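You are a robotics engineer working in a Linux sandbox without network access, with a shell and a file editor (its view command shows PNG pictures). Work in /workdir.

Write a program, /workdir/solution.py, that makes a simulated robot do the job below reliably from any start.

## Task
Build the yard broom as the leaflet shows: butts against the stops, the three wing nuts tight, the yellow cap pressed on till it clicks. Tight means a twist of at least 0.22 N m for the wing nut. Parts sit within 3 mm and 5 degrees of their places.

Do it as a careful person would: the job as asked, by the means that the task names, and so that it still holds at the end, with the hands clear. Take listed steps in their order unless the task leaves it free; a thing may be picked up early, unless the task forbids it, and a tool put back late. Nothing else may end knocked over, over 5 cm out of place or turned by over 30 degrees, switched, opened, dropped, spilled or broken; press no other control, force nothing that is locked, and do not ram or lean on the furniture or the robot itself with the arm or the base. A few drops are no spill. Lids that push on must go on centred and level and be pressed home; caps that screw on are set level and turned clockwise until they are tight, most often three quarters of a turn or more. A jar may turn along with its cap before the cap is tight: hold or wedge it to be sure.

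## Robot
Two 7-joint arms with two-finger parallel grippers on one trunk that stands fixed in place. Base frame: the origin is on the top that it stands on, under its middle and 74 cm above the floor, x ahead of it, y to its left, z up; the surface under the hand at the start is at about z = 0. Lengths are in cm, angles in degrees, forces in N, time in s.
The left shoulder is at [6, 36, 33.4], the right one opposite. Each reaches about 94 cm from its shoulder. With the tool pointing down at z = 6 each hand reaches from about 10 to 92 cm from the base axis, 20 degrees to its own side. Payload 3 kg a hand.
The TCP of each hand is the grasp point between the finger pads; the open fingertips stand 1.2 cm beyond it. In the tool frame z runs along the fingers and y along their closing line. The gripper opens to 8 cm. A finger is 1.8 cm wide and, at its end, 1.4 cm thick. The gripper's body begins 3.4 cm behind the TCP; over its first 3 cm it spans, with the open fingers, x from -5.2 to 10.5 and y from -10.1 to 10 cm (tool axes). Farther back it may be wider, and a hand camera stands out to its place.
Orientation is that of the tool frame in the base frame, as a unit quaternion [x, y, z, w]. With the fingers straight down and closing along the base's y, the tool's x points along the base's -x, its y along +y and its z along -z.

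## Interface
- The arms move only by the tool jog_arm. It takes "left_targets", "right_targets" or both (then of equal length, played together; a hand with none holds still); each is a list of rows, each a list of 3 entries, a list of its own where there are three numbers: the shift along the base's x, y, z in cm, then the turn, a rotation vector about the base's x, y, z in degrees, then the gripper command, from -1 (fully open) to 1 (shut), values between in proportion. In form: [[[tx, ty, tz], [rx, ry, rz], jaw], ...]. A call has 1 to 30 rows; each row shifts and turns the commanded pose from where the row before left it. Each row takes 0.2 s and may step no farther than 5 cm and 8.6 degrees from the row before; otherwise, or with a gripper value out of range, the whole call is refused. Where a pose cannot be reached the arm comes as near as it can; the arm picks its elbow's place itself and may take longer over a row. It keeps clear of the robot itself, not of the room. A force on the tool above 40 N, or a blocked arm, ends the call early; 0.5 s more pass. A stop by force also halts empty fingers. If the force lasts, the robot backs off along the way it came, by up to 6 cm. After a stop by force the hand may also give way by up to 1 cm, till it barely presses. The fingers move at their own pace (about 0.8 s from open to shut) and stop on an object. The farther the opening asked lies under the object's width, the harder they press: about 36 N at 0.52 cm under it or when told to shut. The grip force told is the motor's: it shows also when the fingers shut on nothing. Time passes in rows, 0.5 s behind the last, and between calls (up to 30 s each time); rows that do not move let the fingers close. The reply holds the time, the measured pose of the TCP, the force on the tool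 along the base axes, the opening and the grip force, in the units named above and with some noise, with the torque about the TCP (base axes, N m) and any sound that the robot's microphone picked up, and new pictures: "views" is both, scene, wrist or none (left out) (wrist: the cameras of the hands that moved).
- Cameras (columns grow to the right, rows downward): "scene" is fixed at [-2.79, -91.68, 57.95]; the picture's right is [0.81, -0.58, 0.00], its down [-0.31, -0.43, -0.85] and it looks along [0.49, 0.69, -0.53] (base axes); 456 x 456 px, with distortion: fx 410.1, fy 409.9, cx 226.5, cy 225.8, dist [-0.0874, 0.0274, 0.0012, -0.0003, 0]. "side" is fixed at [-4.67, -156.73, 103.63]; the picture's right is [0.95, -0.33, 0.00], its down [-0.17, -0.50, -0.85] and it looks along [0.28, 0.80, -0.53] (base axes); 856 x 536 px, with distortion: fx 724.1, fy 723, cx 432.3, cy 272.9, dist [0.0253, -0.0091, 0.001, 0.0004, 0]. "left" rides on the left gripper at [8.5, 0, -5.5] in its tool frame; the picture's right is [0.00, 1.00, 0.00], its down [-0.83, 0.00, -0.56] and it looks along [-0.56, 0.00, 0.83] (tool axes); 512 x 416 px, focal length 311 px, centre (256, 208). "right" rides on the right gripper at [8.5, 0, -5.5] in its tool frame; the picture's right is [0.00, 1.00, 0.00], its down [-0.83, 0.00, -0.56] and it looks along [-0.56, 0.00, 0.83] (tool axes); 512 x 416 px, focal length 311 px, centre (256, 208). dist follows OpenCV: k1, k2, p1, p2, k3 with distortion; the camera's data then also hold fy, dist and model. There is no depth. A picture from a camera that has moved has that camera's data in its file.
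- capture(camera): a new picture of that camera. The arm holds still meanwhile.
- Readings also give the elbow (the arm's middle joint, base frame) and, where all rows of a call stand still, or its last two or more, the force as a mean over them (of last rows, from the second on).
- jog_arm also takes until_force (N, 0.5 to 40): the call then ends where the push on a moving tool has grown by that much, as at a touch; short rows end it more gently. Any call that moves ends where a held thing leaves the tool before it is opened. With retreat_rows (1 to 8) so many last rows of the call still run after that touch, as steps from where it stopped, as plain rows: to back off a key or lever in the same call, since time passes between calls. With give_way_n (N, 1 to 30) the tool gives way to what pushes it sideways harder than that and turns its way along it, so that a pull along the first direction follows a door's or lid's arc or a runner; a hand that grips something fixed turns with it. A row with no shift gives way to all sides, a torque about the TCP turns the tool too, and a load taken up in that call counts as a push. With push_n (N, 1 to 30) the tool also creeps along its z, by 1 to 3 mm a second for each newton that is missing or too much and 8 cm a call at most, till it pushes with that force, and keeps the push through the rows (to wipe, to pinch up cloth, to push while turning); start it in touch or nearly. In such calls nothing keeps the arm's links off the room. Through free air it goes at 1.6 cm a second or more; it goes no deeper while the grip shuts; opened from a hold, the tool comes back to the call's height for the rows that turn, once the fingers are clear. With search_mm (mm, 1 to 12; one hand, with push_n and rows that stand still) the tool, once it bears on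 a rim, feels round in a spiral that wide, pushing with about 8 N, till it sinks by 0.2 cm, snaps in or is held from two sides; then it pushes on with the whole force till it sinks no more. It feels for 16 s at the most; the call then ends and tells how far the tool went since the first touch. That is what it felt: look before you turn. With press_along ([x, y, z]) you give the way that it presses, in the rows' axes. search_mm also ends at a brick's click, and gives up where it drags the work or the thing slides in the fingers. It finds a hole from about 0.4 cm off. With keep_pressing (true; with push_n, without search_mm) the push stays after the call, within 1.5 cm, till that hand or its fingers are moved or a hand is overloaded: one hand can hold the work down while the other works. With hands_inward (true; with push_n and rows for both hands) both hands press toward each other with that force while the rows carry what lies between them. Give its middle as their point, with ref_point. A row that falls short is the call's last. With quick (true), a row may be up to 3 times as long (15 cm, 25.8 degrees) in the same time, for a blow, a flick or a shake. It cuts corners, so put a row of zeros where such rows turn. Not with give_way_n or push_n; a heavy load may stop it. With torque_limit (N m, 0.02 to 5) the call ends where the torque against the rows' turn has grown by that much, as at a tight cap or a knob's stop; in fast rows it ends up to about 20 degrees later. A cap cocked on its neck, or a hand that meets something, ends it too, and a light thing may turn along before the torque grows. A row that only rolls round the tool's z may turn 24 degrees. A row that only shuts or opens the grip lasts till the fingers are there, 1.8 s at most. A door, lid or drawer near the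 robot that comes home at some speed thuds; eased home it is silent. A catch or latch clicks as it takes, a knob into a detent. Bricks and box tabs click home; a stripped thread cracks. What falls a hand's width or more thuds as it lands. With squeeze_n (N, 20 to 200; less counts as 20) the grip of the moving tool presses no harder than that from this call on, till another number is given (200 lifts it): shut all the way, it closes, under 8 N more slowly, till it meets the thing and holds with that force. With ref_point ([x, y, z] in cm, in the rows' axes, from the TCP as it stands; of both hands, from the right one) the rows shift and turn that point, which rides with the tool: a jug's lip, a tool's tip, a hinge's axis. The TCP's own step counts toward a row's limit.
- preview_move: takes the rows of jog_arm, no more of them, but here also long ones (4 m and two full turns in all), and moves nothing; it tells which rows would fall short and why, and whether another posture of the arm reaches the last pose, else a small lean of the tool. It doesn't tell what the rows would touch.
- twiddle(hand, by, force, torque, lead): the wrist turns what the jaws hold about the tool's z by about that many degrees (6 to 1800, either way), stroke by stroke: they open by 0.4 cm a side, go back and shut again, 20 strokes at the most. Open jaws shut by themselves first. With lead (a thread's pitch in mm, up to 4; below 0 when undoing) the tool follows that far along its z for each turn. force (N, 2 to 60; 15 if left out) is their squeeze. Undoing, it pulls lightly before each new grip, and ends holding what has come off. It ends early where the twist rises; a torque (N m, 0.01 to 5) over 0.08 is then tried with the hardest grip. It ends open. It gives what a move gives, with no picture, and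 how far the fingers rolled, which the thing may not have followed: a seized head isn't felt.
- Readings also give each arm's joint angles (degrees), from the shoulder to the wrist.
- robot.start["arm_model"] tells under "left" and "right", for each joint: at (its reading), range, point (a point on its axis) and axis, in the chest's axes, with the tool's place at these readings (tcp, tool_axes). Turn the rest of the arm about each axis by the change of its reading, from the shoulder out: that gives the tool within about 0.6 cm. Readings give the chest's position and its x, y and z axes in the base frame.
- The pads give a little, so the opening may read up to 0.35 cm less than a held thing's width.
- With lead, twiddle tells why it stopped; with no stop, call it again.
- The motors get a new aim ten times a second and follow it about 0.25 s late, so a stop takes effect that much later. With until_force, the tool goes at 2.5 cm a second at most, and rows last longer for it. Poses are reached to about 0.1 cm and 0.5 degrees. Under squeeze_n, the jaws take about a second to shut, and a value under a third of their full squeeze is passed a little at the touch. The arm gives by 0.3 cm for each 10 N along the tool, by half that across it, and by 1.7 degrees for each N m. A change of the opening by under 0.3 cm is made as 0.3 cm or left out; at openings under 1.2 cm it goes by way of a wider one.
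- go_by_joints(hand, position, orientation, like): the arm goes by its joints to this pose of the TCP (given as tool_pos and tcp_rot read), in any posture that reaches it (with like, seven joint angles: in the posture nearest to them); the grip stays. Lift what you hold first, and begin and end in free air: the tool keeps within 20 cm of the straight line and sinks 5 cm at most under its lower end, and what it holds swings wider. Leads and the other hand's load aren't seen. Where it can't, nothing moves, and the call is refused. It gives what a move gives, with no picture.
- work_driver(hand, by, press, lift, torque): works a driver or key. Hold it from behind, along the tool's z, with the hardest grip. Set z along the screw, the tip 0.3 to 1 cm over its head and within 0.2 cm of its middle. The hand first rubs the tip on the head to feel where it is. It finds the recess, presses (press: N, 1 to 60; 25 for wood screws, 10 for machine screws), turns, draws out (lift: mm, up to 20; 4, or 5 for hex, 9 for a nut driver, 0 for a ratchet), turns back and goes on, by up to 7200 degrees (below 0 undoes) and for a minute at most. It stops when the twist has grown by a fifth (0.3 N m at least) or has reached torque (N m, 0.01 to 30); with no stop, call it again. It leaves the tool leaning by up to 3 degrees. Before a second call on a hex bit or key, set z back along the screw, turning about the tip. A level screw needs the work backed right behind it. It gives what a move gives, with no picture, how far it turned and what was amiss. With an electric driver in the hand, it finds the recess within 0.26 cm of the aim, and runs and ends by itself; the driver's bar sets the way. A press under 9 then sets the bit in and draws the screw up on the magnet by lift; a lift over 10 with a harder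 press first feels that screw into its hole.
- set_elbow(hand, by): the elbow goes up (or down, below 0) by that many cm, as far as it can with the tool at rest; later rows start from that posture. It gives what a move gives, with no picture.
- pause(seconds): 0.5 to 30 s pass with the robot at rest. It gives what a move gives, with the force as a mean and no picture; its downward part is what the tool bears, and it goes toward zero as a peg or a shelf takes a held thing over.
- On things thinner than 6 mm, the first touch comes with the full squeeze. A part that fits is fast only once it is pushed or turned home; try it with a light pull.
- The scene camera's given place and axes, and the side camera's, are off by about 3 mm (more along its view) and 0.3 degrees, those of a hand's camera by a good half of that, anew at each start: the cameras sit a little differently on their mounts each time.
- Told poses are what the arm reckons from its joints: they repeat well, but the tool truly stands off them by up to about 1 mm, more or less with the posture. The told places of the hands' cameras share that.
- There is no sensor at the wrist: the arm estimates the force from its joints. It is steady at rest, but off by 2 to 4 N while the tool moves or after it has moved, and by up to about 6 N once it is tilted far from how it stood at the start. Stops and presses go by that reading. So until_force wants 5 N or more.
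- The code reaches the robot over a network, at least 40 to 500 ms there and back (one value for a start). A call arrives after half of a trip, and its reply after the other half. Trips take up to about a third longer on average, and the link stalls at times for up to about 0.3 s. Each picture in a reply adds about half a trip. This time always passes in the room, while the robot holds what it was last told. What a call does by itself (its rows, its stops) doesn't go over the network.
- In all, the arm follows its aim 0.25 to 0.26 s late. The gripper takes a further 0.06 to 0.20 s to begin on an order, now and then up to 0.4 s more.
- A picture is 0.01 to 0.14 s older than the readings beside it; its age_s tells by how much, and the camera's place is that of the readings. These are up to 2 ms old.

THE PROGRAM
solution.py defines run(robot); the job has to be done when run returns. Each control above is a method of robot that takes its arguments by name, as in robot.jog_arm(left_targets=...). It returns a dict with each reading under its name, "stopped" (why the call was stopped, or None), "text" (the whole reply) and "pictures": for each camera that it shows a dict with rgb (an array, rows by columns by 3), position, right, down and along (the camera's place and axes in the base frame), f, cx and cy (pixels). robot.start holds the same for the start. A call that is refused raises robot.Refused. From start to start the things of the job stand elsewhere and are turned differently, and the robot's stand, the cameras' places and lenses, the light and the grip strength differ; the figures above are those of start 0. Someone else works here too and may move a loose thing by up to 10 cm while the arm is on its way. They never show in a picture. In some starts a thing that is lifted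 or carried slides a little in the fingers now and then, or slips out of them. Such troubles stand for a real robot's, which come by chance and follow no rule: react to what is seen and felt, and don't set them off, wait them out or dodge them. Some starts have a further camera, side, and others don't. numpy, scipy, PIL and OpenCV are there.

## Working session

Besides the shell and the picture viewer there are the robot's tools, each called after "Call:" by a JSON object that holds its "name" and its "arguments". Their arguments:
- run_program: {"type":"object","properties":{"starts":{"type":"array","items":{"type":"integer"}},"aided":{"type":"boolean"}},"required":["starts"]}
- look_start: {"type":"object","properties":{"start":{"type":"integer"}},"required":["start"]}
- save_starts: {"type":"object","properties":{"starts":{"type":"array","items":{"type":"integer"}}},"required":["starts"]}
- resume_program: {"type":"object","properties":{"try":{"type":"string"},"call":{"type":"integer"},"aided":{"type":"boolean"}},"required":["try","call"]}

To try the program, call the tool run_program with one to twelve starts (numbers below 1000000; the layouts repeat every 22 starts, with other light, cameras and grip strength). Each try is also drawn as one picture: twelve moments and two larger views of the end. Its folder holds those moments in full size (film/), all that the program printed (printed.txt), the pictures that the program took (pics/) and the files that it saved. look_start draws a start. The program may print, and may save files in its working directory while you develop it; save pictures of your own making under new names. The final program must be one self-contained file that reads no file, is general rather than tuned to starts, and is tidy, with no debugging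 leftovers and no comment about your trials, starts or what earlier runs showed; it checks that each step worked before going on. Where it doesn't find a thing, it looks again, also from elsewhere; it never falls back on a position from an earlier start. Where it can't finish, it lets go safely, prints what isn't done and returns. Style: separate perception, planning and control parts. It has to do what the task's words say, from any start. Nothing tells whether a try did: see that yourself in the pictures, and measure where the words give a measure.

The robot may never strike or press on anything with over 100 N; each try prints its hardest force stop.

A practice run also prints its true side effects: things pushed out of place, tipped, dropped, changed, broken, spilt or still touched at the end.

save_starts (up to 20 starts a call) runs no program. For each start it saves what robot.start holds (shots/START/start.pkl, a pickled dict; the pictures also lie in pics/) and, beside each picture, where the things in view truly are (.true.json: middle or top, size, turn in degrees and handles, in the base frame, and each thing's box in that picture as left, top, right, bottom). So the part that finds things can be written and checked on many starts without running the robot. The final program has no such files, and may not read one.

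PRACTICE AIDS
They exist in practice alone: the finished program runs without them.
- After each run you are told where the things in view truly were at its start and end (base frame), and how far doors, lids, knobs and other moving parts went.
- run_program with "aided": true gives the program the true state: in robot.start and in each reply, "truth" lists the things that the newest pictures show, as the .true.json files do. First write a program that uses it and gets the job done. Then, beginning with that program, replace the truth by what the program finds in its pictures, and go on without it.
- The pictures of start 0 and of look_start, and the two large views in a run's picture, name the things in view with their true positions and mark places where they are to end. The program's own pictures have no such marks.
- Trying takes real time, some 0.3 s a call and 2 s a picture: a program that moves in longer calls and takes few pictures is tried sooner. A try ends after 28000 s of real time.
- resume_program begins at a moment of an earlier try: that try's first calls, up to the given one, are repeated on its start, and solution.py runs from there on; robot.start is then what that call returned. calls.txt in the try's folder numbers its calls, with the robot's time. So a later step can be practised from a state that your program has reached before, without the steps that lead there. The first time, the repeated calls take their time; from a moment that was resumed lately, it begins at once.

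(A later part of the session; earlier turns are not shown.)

```bash
cd /workdir && wc src/*.py && cat src/p70*.py
```

```text
    95    342   2673 src/p00_head.py
   212   1423  10137 src/p10_shapes.py
   239   1551  12308 src/p20_view.py
   406   2938  22148 src/p30_find.py
   998   7489  58870 src/p40_plan.py
   159    824   7482 src/p50_control.py
   322   1749  16500 src/p60_handle.py
   505   2509  24479 src/p70_job.py
  2936  18825 154597 total


# ======================================================================================
# The job
# ======================================================================================

# Half turns that bring a started nut near its washer, and the twist (N m) that it is tightened with.
RUN_DOWN, TWIST = 9, 0.45
# The pushes that are tried in turn on a part that is not yet home.
PRESSES = (22, 30, 38)


class Job(Handler):
    """The steps of the leaflet."""

    def __init__(self, robot):
        super().__init__(robot)
        self.butts_home = self.tight = self.finished = False

    def take_stock(self):
        """Find the fixtures and all the parts."""
        shop, views = self.shop, []
        left, right = (hand.tool.p[1] for hand in self.hands)
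        for shift in (0, -5, 4):
            views += self.survey(survey_tour(left, right, shift))
            trays, leaflets, bundles = find_trays(views), find_leaflets(views), find_bundles(views)
            if trays and leaflets and len(bundles) > 4:
                break
        else:
            raise Trouble("the work place is not to be recognised")
        shop.furnish(trays[0], leaflets[0], find_wall(views, trays[0].p[1] + 35),
                     np.median([pose(BUNDLE_LENGTH * EX)[1] for pose in bundles]))
        shop.parts += [Thing(WASHER, trays[0] @ Pose(rest)) for rest in WASHERS_ON_TRAY]
        for kind, count, _ in sorted(STEPS, key=lambda step: step[0] is NUT):
            for pose in itertools.islice(self.sightings(kind, views, []), count - len(shop.all(kind))):
                shop.parts.append(Thing(kind, pose))
            while len(shop.all(kind)) < count:
                shop.parts.append(Thing(kind, next(self.search(kind, trays[0].p))))
        for t in shop.parts + shop.fixtures: log('stock', t.kind.name, fp(t.pose))
        dump_shop(shop)
        shop.choose_site()

    def place_shell(self, way):
        self.transfer(way)
        shell = way.thing
        off = self.shop.site.inv() @ shell.pose
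        if np.linalg.norm(off.p) > 1.0 or abs(off.yaw) > 3.0:
            raise Trouble("the shell is not where the broom is to be built")
        shell.seat = way.seat
        self.shop.set_site(shell.pose)

    def butt_gaps(self, hand=None):
        """How far each bundle in the shell is from its stop. One that a look from right above misses counts as lost."""
        gaps = dict.fromkeys(self.shop.fitted(BUNDLE))

        def measure(point, height):
            view = self.look_down(point, height, hand)
            self.sight_broom(view)
            gaps.update({bundle: butt_gap(bundle.pose, view) for bundle, gap in gaps.items() if gap is None})
            log('SEATS', [None if o is None else round(float(o), 2) for o in gaps.values()])

        measure(np.mean([bundle.pose(2.5 * EX) for bundle in gaps], axis=0), 22)
        for bundle in gaps:
            if gaps[bundle] is None:
                measure(bundle.pose(4 * EX), 19)
                bundle.lost = gaps[bundle] is None
        if None in gaps.values():
            raise Trouble("a bundle does not lie in its groove")
        return list(gaps.values())

    def lay_bundle(self, way):
        """Drop a bundle into its groove, a little short of the stop; the fingers stay above its neighbours."""
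        hand = self.take(way)
        release = way.target @ Pose((0.5, 0, 0.95), turn(-3 * EY))
        self.bring(hand, raised(hand.placing(release), 5))
        self.check_load(hand)
        hand.move(raised(hand.placing(release), 1.5))
        hand.settle(raised(hand.placing(release), 1.5))
        hand.sink(hand.placing(release)[2], step=0.5)
        self.leave(hand, way, hand.width + 0.9)
        self.butts_home = False
        self.butt_gaps(hand)

    def leave(self, hand, way, opening):
        """Let a thing go in its seat."""
        hand.open(opening)
        way.thing.seat, way.thing.pose = way.seat, self.shop.site @ way.seat
        hand.withdraw()

    def close_gaps(self):
        """Slide the shell under the bundles till all the butts are against the stops."""
        shop, shell, hand = self.shop, self.shop.one(SHELL), None
        for _ in range(3):
            gap = max(self.butt_gaps(hand))
            if gap < 0.15:
                self.butts_home = True
                return
            picks = shop.picks(shell, shell.pose, without=[thing for thing in shop.parts if thing.seat])
            if not picks:
                break
            arm, grasp = min(picks, key=lambda pick: pick[1].cost)
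            hand = self.hand(arm)
            self.seize(hand, shell, grasp)
            start = hand.tool.p
            hand.feel(-(gap + 0.3) * shell.pose.R[:, 0], 15, 0.2)
            hand.open(grasp.opening)
            shop.set_site(shell.pose.shifted((hand.tool.p - start) * (1, 1, 0)))
            hand.withdraw()
        raise Trouble("the butts do not come up to the stops")

    def thread(self, way):
        """Put the bar, the handle or the cover on its studs."""
        shop, thing, seat, hand = self.shop, way.thing, way.seat, self.hand(way.arm)
        studs = {BAR.name: STUDS[:2], HANDLE.name: STUDS[2:], COVER.name: STUDS}[thing.kind.name]
        rise = STUD_TOP - lowest(moved(seat, balls(thing.kind.solids)))
        holes = seat.inv()(studs + (STUD_TOP - rise) * EZ)
        hand.opening = 8.0
        self.bring(hand, raised(way.arm.stance(way.target @ way.grasp.tool), rise + 4))
        self.sight_broom(hand.look())
        self.take(way)

        def over(height):
            return hand.placing((shop.site @ seat).shifted(height * EZ))

        self.bring(hand, over(rise + 2.0))
        self.check_load(hand)
        for _ in range(4):
            hand.move(over(rise + 0.5))
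            self.check_load(hand)
            hand.settle(over(rise + 0.35), 0.045, hand.held(holes))
            if not hand.sink(over(rise - 1.0)[2], step=0.15) and self.check_load(hand) < 1.5:
                break
            hand.move(raised(hand.stance, 2.0))
        else:
            raise Trouble(f"the {thing.kind.name} does not go on its studs")
        hand.sink(over(0)[2], step=0.2)
        log('seated', (shop.site.inv() @ thing.pose).p)
        self.leave(hand, way, hand.width + 1.0)
        if not self.refit(thing, hand.look()) or not lies_at(thing.kind, thing.pose, shop.site @ seat):
            thing.seat, thing.lost = None, True
            raise Trouble(f"the {thing.kind.name} does not sit on its studs")
        log('off', fp((shop.site @ seat).inv() @ thing.pose))
        thing.pose = shop.site @ seat

    def sight_stud(self, hand, seat, yaw):
        """Where a stud stands, as this hand sees it from straight above, and that view. Its washer marks it best."""
        shop = self.shop
        self.bring_to_any(hand, [backed(np.r_[shop.site(seat.p)[:2], STUD_TOP, yaw + spin, 0, 0], 6.0, -6.3)
                                 for spin in (0, -45, 45, -90, -135, -180)])
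        view = hand.look()
        self.sight_broom(view)
        ringed = all(np.linalg.norm(free.p - seat.p) > 1.0 for free in shop.free_seats(WASHER))
        point = shop.site(seat.p) if ringed else np.r_[shop.site(seat.p)[:2], STUD_TOP]
        fit = fit_from_above(ring_shape if ringed else stud_shape, point, view)
        log('stud', fit.pose.p - point, round(fit.share, 2), round(fit.ends, 2))
        return (fit.pose.p if fit.share > 0.55 else point)[:2], view

    def start_on_stud(self, way, yaw):
        """Take a washer or a nut, and slip it over the end of its stud."""
        hand, underside = self.take(way), way.thing.kind.solids[0].low[2]
        for attempt in range(4):
            spot, _ = self.sight_stud(hand, way.seat, yaw)

            def over(height):
                axes = turn(wrap(yaw - hand.stance[3]) * EZ) @ rests_level(0)(hand.load.pose).R
                return hand.placing(Pose((*spot, STUD_TOP - underside + height), axes))

            hand.move(raised(over(1.0), 2.0), over(1.0))
            self.check_load(hand)
            hand.settle(over(0.3), 0.04, [hand.held.p])
            hand.sink(over(-0.9)[2], 7.0, 0.1)
            if hand.tool.p[2] > over(-0.5)[2]:
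                hand.jog([hand.row()] * 2, push_n=5, **({"search_mm": 3} if attempt else {}))
            log('depth', hand.tool.p[2] - over(0)[2])
            if hand.tool.p[2] < over(-0.5)[2]:
                return hand
            hand.move(raised(hand.stance, 1.5))
        raise Trouble(f"the {way.thing.kind.name} does not go on its stud")

    def fit_washer(self, way):
        hand, washer = self.start_on_stud(way, way.arm.stance(way.target @ way.grasp.tool)[3]), way.thing
        self.leave(hand, way, way.grasp.opening)
        fit = fit_from_above(ring_shape, washer.pose.p, hand.look())
        log('ring', fit.pose.p - washer.pose.p, fit.share)
        if fit.share < 0.45 or np.linalg.norm(fit.pose.p - washer.pose.p) > 0.6:
            washer.lost = True
            raise Trouble("the washer does not lie on its stud")

    def grip_nut(self, hand, nut, stance):
        """Shut the fingers on the boss of a nut that is on its stud."""
        hand.move(stance)
        hand.settle(stance, 0.08)
        hand.shut()
        if not hand.grips(2 * BOSS_RADIUS):
            nut.lost = hand.width < 2 * BOSS_RADIUS
            raise Trouble("the fingers missed the wing nut on its stud")

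    def come_to_nut(self, hand, nut):
        """Look how a nut stands on its stud, and take it with room for a stroke; tell the stance for that."""
        middle, hand.opening = hand.arm.mid_yaw(nut.pose.p), WING_CLEARANCE
        spot, view = self.sight_stud(hand, nut.seat, middle + 45)
        yaw = middle + 60 + wrap(wing_yaw((*spot, nut.seat.p[2]), view) - middle - 60, 180)
        stance = np.r_[spot, nut.seat.p[2] + NUT_GRIP, yaw, 0, 0]
        self.travel(hand, raised(stance, LIFT + 1), [stance])
        self.grip_nut(hand, nut, stance)
        return stance

    def swing_back(self, hand, nut, stance):
        """Let the nut go, and take it again half a turn back."""
        hand.opening, hand.load = WING_CLEARANCE, None
        hand.jog([hand.row()] + [hand.row(spin=22.5 * EZ)] * 8)
        self.grip_nut(hand, nut, np.r_[stance[:3], hand.stance[3], 0, 0])

    def fit_nut(self, way):
        hand, nut = self.start_on_stud(way, way.arm.mid_yaw(way.target.p) + 90), way.thing
        nut.seat = way.seat
        log('nut starts at', nut.pose.p[2])
        self.run_down(hand, nut, np.r_[nut.pose.p[:2], nut.seat.p[2] + NUT_GRIP])

    def resume_nut(self, nut):
        hand = self.hand((self.shop.turners(nut.seat) or self.shop.team()[1:])[0])
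        self.run_down(hand, nut, self.come_to_nut(hand, nut))

    def run_down(self, hand, nut, stance):
        """Run the nut in the fingers down till just over its washer. Tight before the others are down, it would tip the cover."""
        while not nut.home:
            resists = hand.stroke(15, **({"torque_limit": 0.35} if nut.half_turns else {"push_n": 5}))
            nut.home, nut.half_turns = resists and nut.half_turns > 0 or nut.half_turns >= RUN_DOWN, nut.half_turns + 1
            if not nut.home:
                self.swing_back(hand, nut, stance)
        hand.open(WING_CLEARANCE)
        nut.pose = self.shop.site @ nut.seat
        hand.withdraw()

    def hold_broom(self, kind):
        """Take hold of the broom by its cover, its handle or its grip; tell the hand."""
        arm, grasp = self.shop.steadying(kind)
        self.seize(self.hand(arm), self.shop.one(kind), grasp)
        if kind is COVER:
            self.shop.set_site(rests_level(0)(self.shop.one(COVER).pose))
        self.together = True
        return self.hand(arm)

    def slide_back(self, way):
        """Slide the broom along the table to where it was to be built."""
        shop, hand = self.shop, self.hand(way.arm)
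        self.seize(hand, way.thing, way.grasp)
        held = hand.tool.inv() @ rests_level(0)(way.thing.pose)
        goal = hand.arm.stance(shop.planned @ held.inv())
        hand.jog(hand.rows([goal], 1.0, 2.5)[:30], until_force=20)
        shop.set_site(rests_level(0)(hand.tool @ held))
        shop.planned = shop.site
        hand.open(way.grasp.opening)
        hand.withdraw()

    def follow_holder(self, hand):
        """The hand that holds the head gives way to the pushes of this one, and the broom goes with it."""
        holder = self.other(hand)
        before = holder.tool.p
        holder.read(max(hand.reply, holder.reply, key=lambda reply: reply["clock"]))
        self.shop.set_site(self.shop.site.shifted((holder.tool.p - before) * (1, 1, 0)))

    def straighten(self):
        """The handle has play in its channel: swing it into line with the head. Tell whether it is."""
        shop = self.shop
        for attempt in range(4):
            view = self.look_down(shop.site(9 * EX), 34)
            self.sight_broom(view)
            askew = handle_swing(shop.site, view)
            log('ASKEW', askew)
            shop.swing_handle(askew)
            if abs(askew) < 0.5 or attempt == 3:
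                return abs(askew) < 0.5
            self.hold_broom(COVER)
            hand = self.hold_broom(GRIP if shop.fitted(GRIP) else HANDLE)
            arm = (hand.tool.p - shop.site(STUDS[2])) * (1, 1, 0)
            hand.push(np.cross(EZ, arm) * -np.radians(askew) * (0.7 + 0.15 * attempt), 15, 0.15)
            hand.jog([hand.row()] * 2)
            self.free_hands()

    def turn_tight(self, hand, nut):
        """Turn a nut till it resists; tell how far the hand turned for that."""
        stance = self.come_to_nut(hand, nut)
        for strokes in range(2 * RUN_DOWN):
            if hand.stroke(7, torque_limit=TWIST):
                break
            self.swing_back(hand, nut, stance)
        else:
            raise Trouble("a wing nut does not grow tight")
        log('tight after', strokes, stance[3] - hand.stance[3], hand.moment, hand.width, fp(self.shop.site))
        turned = stance[3] - hand.stance[3] + 180 * strokes
        hand.open(WING_CLEARANCE)
        hand.withdraw()
        return turned

    def tighten(self):
        """Go round the nuts till none gives. The fingers of the other hand stand either side of the handle, lest the broom turn.

        The fingers slip round a tight nut by some 35 degrees, till they meet its wings.
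        """
        shop = self.shop
        self.straighten()
        arm, grasp = shop.straddling()
        self.reach_for(self.hand(arm), shop.one(HANDLE), grasp)
        hand, self.together = self.other(self.hand(arm)), True
        nuts = sorted(shop.fitted(NUT), key=lambda nut: -nut.seat.p[0])
        for lap in range(5):
            if max([self.turn_tight(hand, nut) for nut in nuts]) < 70 and lap:
                self.tight = True
                return self.free_hands()
        raise Trouble("the wing nuts do not stay tight")

    def sight_spigot(self, view):
        handle = self.shop.one(HANDLE)
        fit = fit_spigot(handle.pose, view)
        log('spigot', fp(handle.pose @ Pose(HANDLE_LENGTH * EX)), '->', fp(fit.pose @ Pose(HANDLE_LENGTH * EX)), round(fit.share, 2), round(fit.ends, 2), 'in head', fp(self.shop.site.inv() @ fit.pose))
        if fit.share > 0.5:
            self.shop.correct(handle, fit.pose)
        return fit.share > 0.5

    def before_spigot(self, hand, distance, height=0.0):
        """The stance that holds the load in line with the handle, its mouth this far from the handle's end."""
        handle = self.shop.one(HANDLE).pose
        axes = tool_pose((0, 0, 0), handle.yaw).R @ hand.held.R
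        axes = swing(axes[:, 0], handle.R[:, 0]) @ axes
        return hand.placing(Pose(handle((HANDLE_LENGTH + distance) * EX) + height * EZ, axes))

    def line_up(self, hand):
        """Bring the mouth of the load just before the handle's end, after seeing both in one picture."""
        self.follow_holder(hand)
        for distance, height in ((1.2, 3.5), (2.2, 4.5), (1.2, 5.5)):
            hand.move(self.before_spigot(hand, distance, height))
            if self.sight_spigot(hand.look()):
                break
        self.check_load(hand)
        hand.settle(self.before_spigot(hand, 0.6, 0.6), 0.06, [hand.held.p])
        hand.sink(self.before_spigot(hand, 0.6)[2])

    def push_on(self, way):
        """Push the grip or the cap onto the handle while the other hand holds the head."""
        thing, handle = way.thing, self.shop.one(HANDLE)
        hand = self.take(way)
        self.bring(hand, self.before_spigot(hand, 1.2, 4.0))
        self.together = True
        self.hold_broom(COVER)

        def depth():
            return HANDLE_LENGTH - handle.pose.inv()(thing.pose.p)[0]

        for _ in range(4):
            self.line_up(hand)
            inward, hand.clicked = -handle.pose.R[:, 0], False
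            if hand.feel(1.5 * inward, 8.0, 0.1):
                log('blocked', depth(), hand.reply['text'][-300:]); hand.look()
            if depth() < 0.5:
                hand.jog([hand.row()] * 2, push_n=12, search_mm=3, press_along=inward.tolist())
                log('searched', depth(), hand.reply['text'][-400:]); hand.look()
            if depth() > 0.5:
                break
            hand.move(hand.stance + np.r_[-2.0 * inward, 0, 0, 0])
        else:
            raise Trouble(f"the {thing.kind.name} does not go on the handle")
        thing.seat = way.seat
        length = HANDLE_LENGTH - along_handle(thing.kind)
        hand.feel((length + 0.2 - depth()) * inward, 10, 0.45)
        if thing.kind is GRIP:
            hand.push((length + 1.0 - depth()) * inward, 20, 0.15)
        log('pushed', length - depth(), hand.force, hand.reply.get('heard'))
        hand.open(way.grasp.opening)
        hand.withdraw()
        self.press_home(hand, thing)

    def way_to_go(self, hand, thing):
        """How far the grip or the cap is from home."""
        handle = self.shop.one(HANDLE)
        self.follow_holder(hand)
        view = self.look_down(handle.pose(30 * EX), 20, hand)
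        left = grip_gap(handle.pose, view) if thing.kind is GRIP and self.sight_spigot(view) else -np.inf
        seat = handle.pose @ Pose(along_handle(thing.kind) * EX)
        if left < -0.5:
            fit = fit_on_handle(thing.kind.shape, seat, view)
            log('on handle', thing.kind.name, fp(seat.inv() @ fit.pose), round(fit.share, 2), round(fit.ends, 2))
            if fit.share < 0.4 or np.linalg.norm(seat.inv()(fit.pose.p)[1:]) > 0.7:
                thing.seat, thing.lost = None, True
                raise Trouble(f"the {thing.kind.name} is not on the handle")
            left = seat.inv()(fit.pose.p)[0]
        log('to go', thing.kind.name, left)
        self.shop.correct(thing, seat @ Pose(left * EX))
        return left

    def press_home(self, hand, thing):
        """Press the grip till it is seen to be home, the cap till it clicks; ever harder, the other hand holding the head."""
        if not self.together:
            self.hold_broom(COVER)
        for force in (*PRESSES, None):
            left = self.way_to_go(hand, thing)
            if thing.kind is CAP and not (force or hand.clicked) and left < 0.5:
                print("The cap is pressed home as hard as can be, but no click was heard.")
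                hand.clicked = True
            thing.home = left < 0.25 if thing.kind is GRIP else hand.clicked
            if thing.home:
                return self.free_hands()
            if force:
                (self.press_grip if thing.kind is GRIP else self.press_cap)(hand, thing, left, force)
        raise Trouble(f"the {thing.kind.name} does not go home")

    def press_grip(self, hand, grip, left, force):
        self.seize(hand, grip, grip_grasps(grip.pose)[0])
        hand.push(-(left + force / 15) * grip.pose.R[:, 0], force, 0.45)
        hand.open(hand.width + 1.5)
        hand.withdraw()

    def press_cap(self, hand, cap, left, force):
        """The cap would slide in the fingers, so the shut fingers push on its loop. Both arms give under the push."""
        hand.opening, inward = 0.0, -cap.pose.R[:, 0] * (1, 1, 0)
        start = hand.arm.stance(tool_pose((*cap.pose((CAP_LENGTH + 1.5) * EX)[:2], FINGERTIP + 0.6), cap.pose.yaw))
        self.travel(hand, raised(start, LIFT + 1), [start])
        hand.settle(raised(start, LIFT), 0.1)
        if hand.sink(start[2], 8.0, 0.5):
            raise Trouble("the fingers met something behind the cap")
        hand.push((left + 0.7 + force / 14) * inward, force, 0.1)
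        log('pressed', force, hand.tool.p - start[:3], hand.force, hand.reply.get('heard'))
        hand.move(start)
        hand.withdraw()

    def finish(self):
        if not self.straighten():
            print("The handle stays a little out of line with the head.")
        self.finished = True

    def advance(self):
        """Do the next thing that the job calls for."""
        shop = self.shop
        if not shop.site:
            return self.take_stock()
        if not shop.loose(BUNDLE) and not self.butts_home:
            return self.close_gaps()
        way = shop.way_back()
        if way:
            return self.slide_back(way)
        for thing in self.started():
            return self.resume_nut(thing) if thing.kind is NUT else self.press_home(self.hand(shop.team()[0]), thing)
        if not shop.loose(NUT) and not self.tight:
            return self.tighten()
        if not shop.loose(CAP):
            return self.finish()
        way = shop.next_move()
        log('NEXT', way.thing.kind.name, way.arm.side, 'IN' if way.seat else 'aside' if way.grasp.opening else 'DRAG', way.arm.stance(way.thing.pose @ way.grasp.tool), way.arm.stance(way.target @ way.grasp.tool), fp(way.target))
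        fit = {SHELL.name: self.place_shell, BUNDLE.name: self.lay_bundle, WASHER.name: self.fit_washer,
               NUT.name: self.fit_nut, GRIP.name: self.push_on, CAP.name: self.push_on}.get(way.thing.kind.name, self.thread)
        return fit(way) if way.seat else self.transfer(way)

    def recover(self):
        """Whatever went wrong may have jolted the bundles, so they are checked anew while they show."""
        super().recover()
        shop = self.shop
        if not shop.fitted(BAR) and shop.site and not shop.in_the_way(moved(shop.site, balls(HEAD_ROOM.solids)), 0.0):
            self.butts_home = False

    def started(self):
        """The parts that are on the broom but have yet to be brought home."""
        return [thing for kind in (NUT, GRIP, CAP) for thing in self.shop.fitted(kind) if not thing.home]

    def progress(self):
        return sum(bool(thing.seat) + thing.home for thing in self.shop.parts) + bool(self.shop.site) + self.butts_home + self.tight

    def undone(self):
        """What remains to be done, in words."""
        counts = [(count - len(self.shop.fitted(kind)), kind.name) for kind, count, _ in STEPS]
        return ([f"{count} {name} to fit" for count, name in counts if count]
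                + [f"a {thing.kind.name} to bring home" for thing in self.started()]
                + ["butts to bring to the stops"] * (not self.butts_home) + ["wing nuts to tighten"] * (not self.tight)
                + ["handle to set straight"] * (not self.finished))

    def work(self, until=lambda: False):
        """Go on till the job is done, setting things right after each trouble. Give up where nothing comes of that."""
        best, steps, troubles, troubled = 0, 0, 0, False
        while self.undone() and not until():
            try:
                if troubled:
                    self.recover()
                troubled = False
                self.advance()
            except (Trouble, self.robot.Refused) as trouble:
                log('TROUBLE', trouble); traceback.print_exc(file=_log)
                troubled, troubles = True, troubles + 1
                if troubles >= MOST_TROUBLES:
                    raise Trouble(str(trouble))
            steps += 1
            if self.progress() > best:
                best, steps, troubles = self.progress(), 0, 0
                self.shop.refused.clear()
                checkpoint(self)
            elif steps > MOST_MOVES / 2:
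                raise Trouble("moving things about leads nowhere")


def run(robot):
    job = Job(robot)
    try:
        job.work()
    except Trouble as trouble:
        print(f"Stopped: {trouble}.")
    job.stand_down()
    print(f"Not done: {', '.join(job.undone())}." if job.undone() else "The broom is built.")
```

```bash
cd /workdir && cat src/p60*.py && cat src/p50*.py
```

```text
class Handler:
    """Finds, takes, carries and sets down things with both hands, and checks each of these."""

    def __init__(self, robot):
        start = robot.start
        arms = [Arm(side, start["arm_model"][side], start["chest position"]) for side in ("left", "right")]
        self.robot, self.hands, self.shop = robot, [Hand(robot, arm) for arm in arms], Workshop(arms)
        self.together = False

    def hand(self, arm):
        return self.hands[self.shop.arms.index(arm)]

    def other(self, hand):
        return self.hands[1 - self.hands.index(hand)]

    def travel(self, hand, goal, then=()):
        """Bring a hand to a stance by a clear route, from which it can also go on through those of then."""
        load = moved(hand.held, balls(hand.load.kind.solids)) if hand.load else None
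        other = self.other(hand)
        routes = self.shop.routes(hand.arm, hand.stance, goal, hand.opening, load, self.shop.obstacles(hand.load),
                                  other.arm.barrier(other.stance))
        for route in itertools.islice(routes, 8):
            if hand.reaches([*route, *then]):
                hand.follow(route, 3.5 if hand.load else 4.8)
                return
        self.shop.refused.append((hand.arm, [goal, *then][-1]))
        raise NoWay(f"the {hand.side} hand has no clear way")

    def park(self, hand):
        if np.linalg.norm(hand.tool.p - hand.arm.parking[:3]) > 2.0:
            self.travel(hand, hand.arm.parking)

    def bring(self, hand, goal, then=()):
        """Travel, with the other hand out of the way unless the two work together."""
        if not self.together:
            self.park(self.other(hand))
        self.travel(hand, goal, then)

    def bring_to_any(self, hand, goals):
        for goal in goals:
            with contextlib.suppress(NoWay):
                return self.bring(hand, goal)
        raise NoWay(f"the {hand.side} hand has no clear way")

    def survey(self, tour):
        """Pictures of the table from high up, as near these places as the arms get, with the cameras calibrated."""
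        pictures = {hand: [] for hand in self.hands}
        for side, x, y, pitch, roll in tour:
            hand = self.hands[side]
            with contextlib.suppress(Trouble):
                hand.follow([np.array([x, y, 36, 0, pitch, roll], float)], 4.8)
            if pitch < -20:
                pictures[hand].append(hand.picture())
        for hand in self.hands:
            calibrate(hand.camera, pictures[hand], hand.width)
        return [View(picture, hand.camera, hand.width) for hand in self.hands for picture in pictures[hand]]

    def look_down(self, point, height, hand=None):
        """A view from as nearly over a point, and at this height, as can be had: by this hand, or else by either."""
        for z, shift in itertools.product(sorted({height, 22, 28}, key=lambda z: abs(z - height)), (0, -5, 5, -9)):
            eye = np.array([point[0] + shift, point[1], z])
            for each in [hand] if hand else sorted(self.hands, key=lambda h: abs(np.linalg.norm(eye - h.arm.shoulder) - 48)):
                each.opening = 8.0
                with contextlib.suppress(NoWay):
                    self.bring_to_any(each, self.shop.viewpoints(each.arm, eye, each.stance)[:3])
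                    return each.look()
        raise NoWay("no hand can look there")

    def sightings(self, kind, views, examined, near=None):
        """The poses at which these views show things of a kind that are not yet accounted for.

        Washers and nuts show only as specks from afar, so each new speck gets a close look, the nearest first.
        """
        shop = self.shop
        if kind not in SMALL_PARTS:
            yield from (pose for pose in kind.find(views) if shop.is_new(kind, pose))
            return
        spots = find_specks(views, shop.vacant) + find_blots(views, shop.one(COVER).pose)
        for spot in spots if near is None else sorted(spots, key=lambda spot: np.linalg.norm(spot - near)):
            if shop.is_new(kind, Pose(spot)) and all(np.linalg.norm((spot - other)[:2]) > 2.0 for other in examined):
                examined.append(spot)
                with contextlib.suppress(NoWay):
                    view = self.look_down(spot, 17)
                    fits = [kind.find(spot, floor, [view]) for floor in shop.floors(spot)]
                    log('speck', spot, [(fp(fit.pose), round(fit.share, 2)) for fit in fits])
                    yield from (pose for pose in good(fits, 0.6 if kind is WASHER else 0.5)[:1] if shop.is_new(kind, pose))

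    def search(self, kind, near):
        """What might be a thing that is looked for: over a place, round about that, and then all over the table."""
        about = [near + 12 * level(yaw) for yaw in (90, 270, 0, 180)]
        far = sorted(self.shop.lookouts(), key=lambda spot: np.linalg.norm(spot - near[:2]))
        views, examined = [], []
        for point, height in [(near, 24)] * (kind in SMALL_PARTS) + [(point, 36) for point in [near, *about, *far]]:
            with contextlib.suppress(NoWay):
                views.append(self.look_down(point, height))
                yield from self.sightings(kind, views[-3:], examined, near)
        raise Trouble(f"a {kind.name} is not to be found")

    def gauge(self, thing):
        """Measure, from two sides, the height and the tilt of a thing that lies on top of others."""
        aside = 6 * (thing.pose.R[:, 0] + thing.pose.R[:, 1])
        with contextlib.suppress(NoWay):
            views = [self.look_down(thing.middle + side * aside, 28) for side in (1, -1)]
            fit = fit_fallen(thing.kind.shape, thing.pose, views, middle_of(thing.kind))
            log('gauged', fp(thing.pose), '->', fp(fit.pose), round(fit.share, 2))
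            if fit.share > 0.35:
                thing.pose = fit.pose

    def find_again(self, thing):
        """Find a thing that is lost. It may lie on top of others, or have fallen into a seat."""
        shop, kind = self.shop, thing.kind
        before = thing.pose = kind.rest(thing.pose)
        thing.seat, thing.lost = None, True
        try:
            for pose in self.search(kind, thing.middle):
                log('found', kind.name, fp(pose))
                reversed_ = kind is GRIP and pose.R[:, 0] @ before.R[:, 0] < 0 and not is_upright(pose, 0)
                thing.pose = half_turned(pose, GRIP_LENGTH) if reversed_ else pose
                if (kind not in (*SMALL_PARTS, CAP) and not is_upright(pose, 0)
                        and (lowest(thing.body) > 0.3 or not is_level(pose) or shop.obstacles(thing).near(thing.body, -0.2))):
                    self.gauge(thing)
                if shop.is_new(kind, thing.pose):
                    break
                thing.pose = before
        except Trouble:
            thing.pose = before
            raise
        thing.roll *= np.linalg.norm(thing.pose.p - before.p) < 1.0
        thing.seat, thing.lost = shop.seat_at(kind, thing.pose), False
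        if thing.seat:
            thing.pose = shop.site @ thing.seat
        else:
            thing.home, thing.half_turns = False, 0

    def refit(self, thing, view):
        """Correct a thing's pose from a close view; tell whether it is still there."""
        fit = fit_again(thing.kind, thing.pose, self.shop.floors(thing.middle), view)
        log('refit', thing.kind.name, fp(thing.pose), '->', fp(fit.pose), round(fit.share, 2), round(fit.ends, 2))
        there = fit.share > (0.35 if thing.kind is COVER and thing.seat else 0.45)
        if there:
            thing.pose = fit.pose
        return there

    def top_view(self, hand, thing):
        """A view of a thing from where the hand is or, if that is too slanting to measure by, from above."""
        if unit((hand.tool @ CAMERA_MOUNT).p - thing.middle)[2] < 0.6 and not is_upright(thing.pose, 0):
            with contextlib.suppress(NoWay):
                return self.look_down(thing.middle, 17, hand)
        return hand.look()

    def confirm(self, thing, view):
        if not self.refit(thing, view):
            thing.lost = True
            raise Trouble(f"the {thing.kind.name} is not where it was")

    def reach_for(self, hand, thing, grasp):
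        """Look at a thing from close by, and bring the fingers down to their place on it."""
        hand.opening, before = grasp.opening, thing.pose
        goal = hand.arm.stance(thing.pose @ grasp.tool)
        self.bring(hand, backed(goal, HOVER, grasp.peek), [backed(goal, HOVER), goal])
        if grasp.opening:
            view = self.top_view(hand, thing) if abs(goal[4]) > 15 else hand.look()
            self.confirm(thing, view)
            if thing.kind is HANDLE and grasp.peek:
                thing.pose, thing.roll = on_its_hole(thing.pose, view)
                log('ROLL', thing.roll)
                if abs(thing.roll) > MOST_ROLL:
                    thing.lost = True
                    raise Trouble("the hole of the handle does not face up")
        body = moved(thing.pose @ grasp.tool, gripper_balls(round(grasp.opening, 1)))
        if thing.pose.R[:, 2] @ before.R[:, 2] < 0.97 or not thing.seat and self.shop.obstacles(thing).near(body, -0.1):
            raise Trouble(f"the {thing.kind.name} does not lie as it did")
        hand.opening, goal = grasp.opening, hand.arm.stance(thing.pose @ grasp.tool)
        along = stance_axes(goal)[:, 2]
        if abs(goal[4] - hand.stance[4]) > 5 or abs(goal[3] - hand.stance[3]) > 10:
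            self.travel(hand, backed(goal, HOVER), [goal])
        hand.move(backed(goal, HOVER), backed(goal, LIFT))
        hand.settle(backed(goal, LIFT), 0.06 if thing.kind in SMALL_PARTS else 0.12)
        depth = hand.tool.p[2] - goal[2] + grasp.touch * (0.4 if grasp.opening else 1.0)
        met = hand.feel(along * depth / -along[2], 8.0, 0.5 if grasp.opening else 0.15)
        if met and hand.tool.p[2] > goal[2] + (0.3 if grasp.opening else 1.0):
            self.fail_at(hand, thing, f"the fingers met something over the {thing.kind.name}")

    def fail_at(self, hand, thing, message):
        """Give up this way of getting at a thing, and have the thing looked for anew."""
        self.shop.refused.append((hand.arm, hand.stance))
        thing.lost = not thing.seat
        raise Trouble(message)

    def seize(self, hand, thing, grasp):
        self.reach_for(hand, thing, grasp)
        hand.shut()
        log('width', hand.width, 'expected', grasp.width)
        if not hand.grips(grasp.width):
            self.fail_at(hand, thing, f"the fingers missed the {thing.kind.name}")

    def take(self, way):
        thing, hand, grasp = way.thing, self.hand(way.arm), way.grasp
        self.seize(hand, thing, grasp)
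        hand.grasp, hand.source = grasp, thing.pose
        off = (hand.tool.inv() @ thing.pose @ grasp.tool).p
        hand.hold(thing, grasp.tool.inv().shifted(off * (1, 0, 1)) @ Pose(R=turn(thing.roll * bool(grasp.peek) * EX)))
        hand.seen = hand.held
        if thing.kind is BUNDLE and grasp.peek:
            hand.seen = self.see_load(hand)
        hand.withdraw()
        return hand

    def see_load(self, hand):
        """How the load sits in the fingers, by the hand's camera."""
        kind = hand.load.kind
        slack = (0.5, 0.05, 0.15, {HANDLE.name: 8, COVER.name: 2}.get(kind.name, 0.3), 1.0 if kind is BUNDLE else 3.0, 0.5)
        view = hand.look()
        fit = max((fit_pose(kind.shape, hand.load.pose.shifted(shift * hand.tool.R[:, 0]), [view], slack,
                            (9, 6, 4, 3, 2, 1.5), hand.tool) for shift in (0, 0.25, -0.25, 0.5, -0.5, 0.8, -0.8)),
                  key=lambda fit: fit.share + 0.3 * fit.ends - 0.25 * np.linalg.norm((hand.tool @ hand.seen).p - fit.pose.p))
        held = hand.tool.inv() @ fit.pose
        change = held @ hand.held.inv()
        log('in hand', kind.name, change.p, turn_vector(change.R), round(fit.share, 2), round(fit.ends, 2))
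        if fit.share < 0.3 or not hand.grips(hand.grasp.width):
            raise Trouble(f"the {kind.name} is not in the fingers as it was taken")
        return held

    def check_load(self, hand):
        """Allow for what the load has slid in the fingers; tell by how much it has turned.

        One picture does not tell which way a small part has slid, so that has to be put back and taken anew.
        """
        seen = self.see_load(hand)
        change = seen @ hand.seen.inv()
        turned = np.linalg.norm(turn_vector(change.R))
        if hand.load.kind not in SMALL_PARTS:
            hand.seen = seen
            hand.hold(hand.load, change @ hand.held)
        elif np.linalg.norm(seen.p - hand.seen.p) > 0.25 or turned > 6.0:
            raise Trouble(f"the {hand.load.kind.name} has slid in the fingers")
        return turned

    def set_down(self, hand, target, resting):
        """Let the load go at a target, and see whether it has come to rest as foreseen."""
        thing, goal = hand.load, hand.arm.stance(target @ hand.grasp.tool)
        self.bring(hand, backed(raised(goal, LIFT), HOVER - LIFT), [goal])
        hand.move(raised(goal, LIFT), raised(goal, 1.5), step=2.5)
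        hand.sink(goal[2])
        hand.open(hand.grasp.opening)
        thing.pose = resting
        hand.move(backed(hand.stance, LIFT), backed(hand.stance, HOVER), step=2.5)
        if not self.refit(thing, self.top_view(hand, thing)):
            self.find_again(thing)

    def drag(self, way):
        """Pull a thing along under the shut fingers, and see where it has got to."""
        thing, hand, shift = way.thing, self.hand(way.arm), way.target.p - way.thing.pose.p
        self.reach_for(hand, thing, way.grasp)
        self.shop.refused.append((hand.arm, hand.stance))
        thing.pose, thing.lost, thing.roll = way.target, True, 0.0
        hand.jog([hand.row(shift / 15)] * 15, push_n=6)
        hand.withdraw()
        self.find_again(thing)

    def transfer(self, way):
        if way.grasp.opening:
            self.set_down(self.take(way), way.target, way.thing.kind.rest(way.target))
        else:
            self.drag(way)

    def free_hands(self):
        """Put back what the hands hold, unless it is in its seat, and draw them off."""
        self.together = False
        for hand in self.hands:
            hand.jog([hand.row()])
            if hand.load and (hand.load.seat or not hand.grips(hand.grasp.width)):
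                hand.load.lost, hand.load = not hand.load.seat, None
            if not hand.load and hand.opening < hand.width + 0.3:
                hand.open(min(hand.width + 1.2, 8.0))
            if hand.tool.p[2] < 12:
                hand.withdraw()
        for hand in self.hands:
            if hand.load:
                self.set_down(hand, hand.source, hand.source)

    def find_broom(self):
        """Look for the broom's head round where it was."""
        head = self.shop.head()
        view = self.look_down(head.middle, 36)
        poses = [head.pose @ Pose.flat(0, 0, 0, yaw) for yaw in range(-21, 22, 3)]
        head.pose, = search_pose(head.kind.shape, poses, [view], level_shifts(10.5, 0.3), 2.5)
        self.sight_broom(view)

    def sight_broom(self, view):
        head = self.shop.head()
        self.confirm(head, view)
        self.shop.set_site(rests_level(0)(head.pose))

    def recover(self):
        """Free the hands and find what was lost. Parts that are fast in the broom are found with it."""
        self.free_hands()
        fast = [t for t in self.shop.parts if t.lost and t.seat and t.kind not in (BUNDLE, *SMALL_PARTS)]
        if fast and self.shop.fitted(BUNDLE):
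            self.find_broom()
            for thing in fast:
                thing.lost = False
        lost = [thing for thing in self.shop.parts if thing.lost]
        for thing in lost:
            thing.seat = None
        for thing in lost:
            self.find_again(thing)

    def stand_down(self):
        """Leave nothing in the hands, and take them out of the way. What cannot be put back is lowered where it is."""
        with contextlib.suppress(Trouble, self.robot.Refused):
            self.free_hands()
        for hand in self.hands:
            with contextlib.suppress(Trouble, self.robot.Refused):
                if hand.load:
                    hand.sink(hand.tool.p[2] - lowest(hand.load.body))
                    hand.open(hand.grasp.opening)
                    hand.withdraw()
                if hand.arm.parking is not None:
                    self.park(hand)


# ======================================================================================
# Control
# ======================================================================================

class Hand:
    """One arm with its gripper and its camera. It keeps the last readings and knows its load."""

    def __init__(self, robot, arm):
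        self.robot, self.arm, self.side = robot, arm, arm.side
        self.camera = Camera()
        self.bias = np.zeros(3)
        self.opening = 8.0
        self.load = self.held = self.seen = self.grasp = self.source = None
        self.clicked = False
        self.read(robot.start)

    def read(self, reply):
        mine = {key[len(self.side) + 1:]: value for key, value in reply.items() if key.startswith(self.side)}
        self.tool = Pose(mine["tool_pos"] + self.bias, Rotation.from_quat(mine["tcp_rot"]).as_matrix())
        self.width, self.force, self.moment = mine["width"], np.array(mine["wrist_force"]), np.array(mine["moment"])
        self.stopped, self.reply = reply["stopped"], reply
        self.clicked |= any(sound in str(reply.get("heard")) for sound in ("click", "snap"))
        if self.load:
            self.load.pose = self.tool @ self.held

    @property
    def stance(self):
        return self.arm.stance(self.tool)

    def path(self, stances, step=4.5, angle=8.0):
        """The stances, a row apart, that lead from where the tool is through these."""
        path = [self.stance]
        for stance in stances:
            path.extend(between(path[-1], stance, step, angle))
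        return path[1:]

    def rows(self, stances, step=4.9, angle=8.5):
        poses = [stance_pose(stance) for stance in [self.stance, *self.path(stances, step, angle)]]
        return [self.row(b.p - a.p, turn_vector(b.R @ a.R.T)) for a, b in zip(poses, poses[1:])]

    def row(self, shift=(0, 0, 0), spin=(0, 0, 0)):
        return [[float(x) for x in shift], [float(x) for x in spin], float(np.clip(1 - self.opening / 4, -1, 1))]

    def jog(self, rows, **options):
        self.read(self.robot.jog_arm(**{self.side + "_targets": rows}, **options))
        if self.load and "left the tool" in str(self.stopped):
            raise Trouble(f"the {self.load.kind.name} slipped out of the fingers")

    def reaches(self, stances):
        """Ask the robot whether the arm gets through these stances."""
        reply = self.robot.preview_move(**{self.side + "_targets": self.rows(stances, 40.0, 40.0)[:30]})
        return not reply.get(self.side + " hand would fall short")

    def square(self):
        """The elbow drifts sideways as the arm moves about; bring it back while the tool stays."""
        joints, elbow = self.reply[self.side + "_joint angles"], self.reply[self.side + "_elbow"]
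        if abs(joints[2]) > (3 if elbow[1] > self.arm.wall - 19 else 22) and self.tool.p[2] > 7.0:
            with contextlib.suppress(self.robot.Refused):
                self.read(self.robot.go_by_joints(
                    hand=self.side, position=self.reply[self.side + "_tool_pos"],
                    orientation=self.reply[self.side + "_tcp_rot"],
                    like=[float(angle) for angle in self.arm.squared(self.stance, joints)]))

    def move(self, *stances, step=4.5):
        """Go a short way through free air."""
        self.jog(self.rows(stances, step)[:30])
        if self.stopped or np.linalg.norm(stances[-1][:3] - self.tool.p) > 1.0:
            raise Trouble(f"the {self.side} arm was held up: {self.stopped or 'out of reach'}")

    def follow(self, route, step):
        """Go a long way; beside a wall in short legs, so that the elbow cannot drift into it."""
        path, size = self.path(route, step), 3 if self.arm.cramped else 26
        for first in range(0, len(path), size):
            self.square()
            self.move(*path[first:first + size], step=4.9)
        self.square()

    def settle(self, stance, within=0.12, points=((0, 0, 0),)):
        """Bring these points of the tool right over their places at a stance.

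        The joints stick in small steps, so the tool is lifted a little and comes down anew till it is there.
        """
        goal = stance_pose(stance)
        for attempt in range(16):
            if np.linalg.norm((goal(points) - self.tool(points)) * (1, 1, 0.3), axis=1).max() < within + 0.003 * attempt:
                return
            self.jog([self.row(goal.p - self.tool.p + 0.8 * EZ, turn_vector(goal.R @ self.tool.R.T)), self.row()]
                     + [self.row(-drop * EZ) for drop in (0.4, 0.25, 0.15)])

    def push(self, shift, force, step):
        """Shift the tool slowly, and at last more slowly, till it pushes with this force; tell whether it came to that."""
        length = np.linalg.norm(shift)
        slow = min(length, 0.6)
        counts = (int(np.clip(np.ceil((length - slow) / step), 0, 24)), int(np.clip(np.ceil(slow / min(step, 0.15)), 1, 6)))
        self.jog([self.row(unit(shift) * part / count) for part, count in zip((length - slow, slow), counts)
                  for _ in range(count)], until_force=force)
        return bool(self.stopped)

    def feel(self, shift, force=6.0, step=0.3):
        """Shift the tool till something is met; tell whether it was. The force reading wavers, so a touch must repeat."""
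        goal, met = self.tool.p + shift, np.inf
        for _ in range(4):
            left = (goal - self.tool.p) @ unit(shift)
            if not self.push(left * unit(shift), force, step if met == np.inf else 0.15):
                return False
            left = (goal - self.tool.p) @ unit(shift)
            if left < 0.15 or met - left < 0.15:
                break
            met = left
        return True

    def sink(self, height, force=6.0, step=0.3):
        return self.feel((height - self.tool.p[2]) * EZ, force, step)

    def stroke(self, step, **options):
        """Turn the upright tool clockwise about itself, as far as the wrist goes with ease; tell whether it was stopped."""
        angle = min(self.arm.mid_yaw(self.tool.p) - 90 - self.stance[3], -step)
        count = min(int(np.ceil(-angle / step - 0.1)), 30)
        self.jog([self.row(spin=angle / count * EZ)] * count, **options)
        return bool(self.stopped)

    def open(self, opening):
        self.opening, self.load = opening, None
        self.jog([self.row()])

    def shut(self):
        self.opening = 0.0
        self.jog([self.row()])

    def hold(self, thing, held):
        self.load, self.held = thing, held
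        thing.pose = self.tool @ held

    def placing(self, pose):
        """The stance that puts the load at this pose."""
        return self.arm.stance(pose @ self.held.inv())

    def grips(self, width):
        return -0.55 < self.width - width < 0.35

    def withdraw(self):
        """Straight up from among the things, then back along the tool as far as the arm goes."""
        up = raised(self.stance, LIFT)
        self.jog(self.rows([up, backed(up, HOVER - LIFT)], 2.5))
        if self.stopped:
            raise Trouble(f"the {self.side} arm was held up: {self.stopped}")

    def picture(self):
        self.jog([self.row()], views="wrist")
        return self.reply["pictures"][self.side]

    def look(self):
        """Take a picture, and from now on count the tool's place as that picture does."""
        view = View(self.picture(), self.camera, self.width)
        self.bias += view.tool.p - self.tool.p
        self.read(self.reply)
        return view
```

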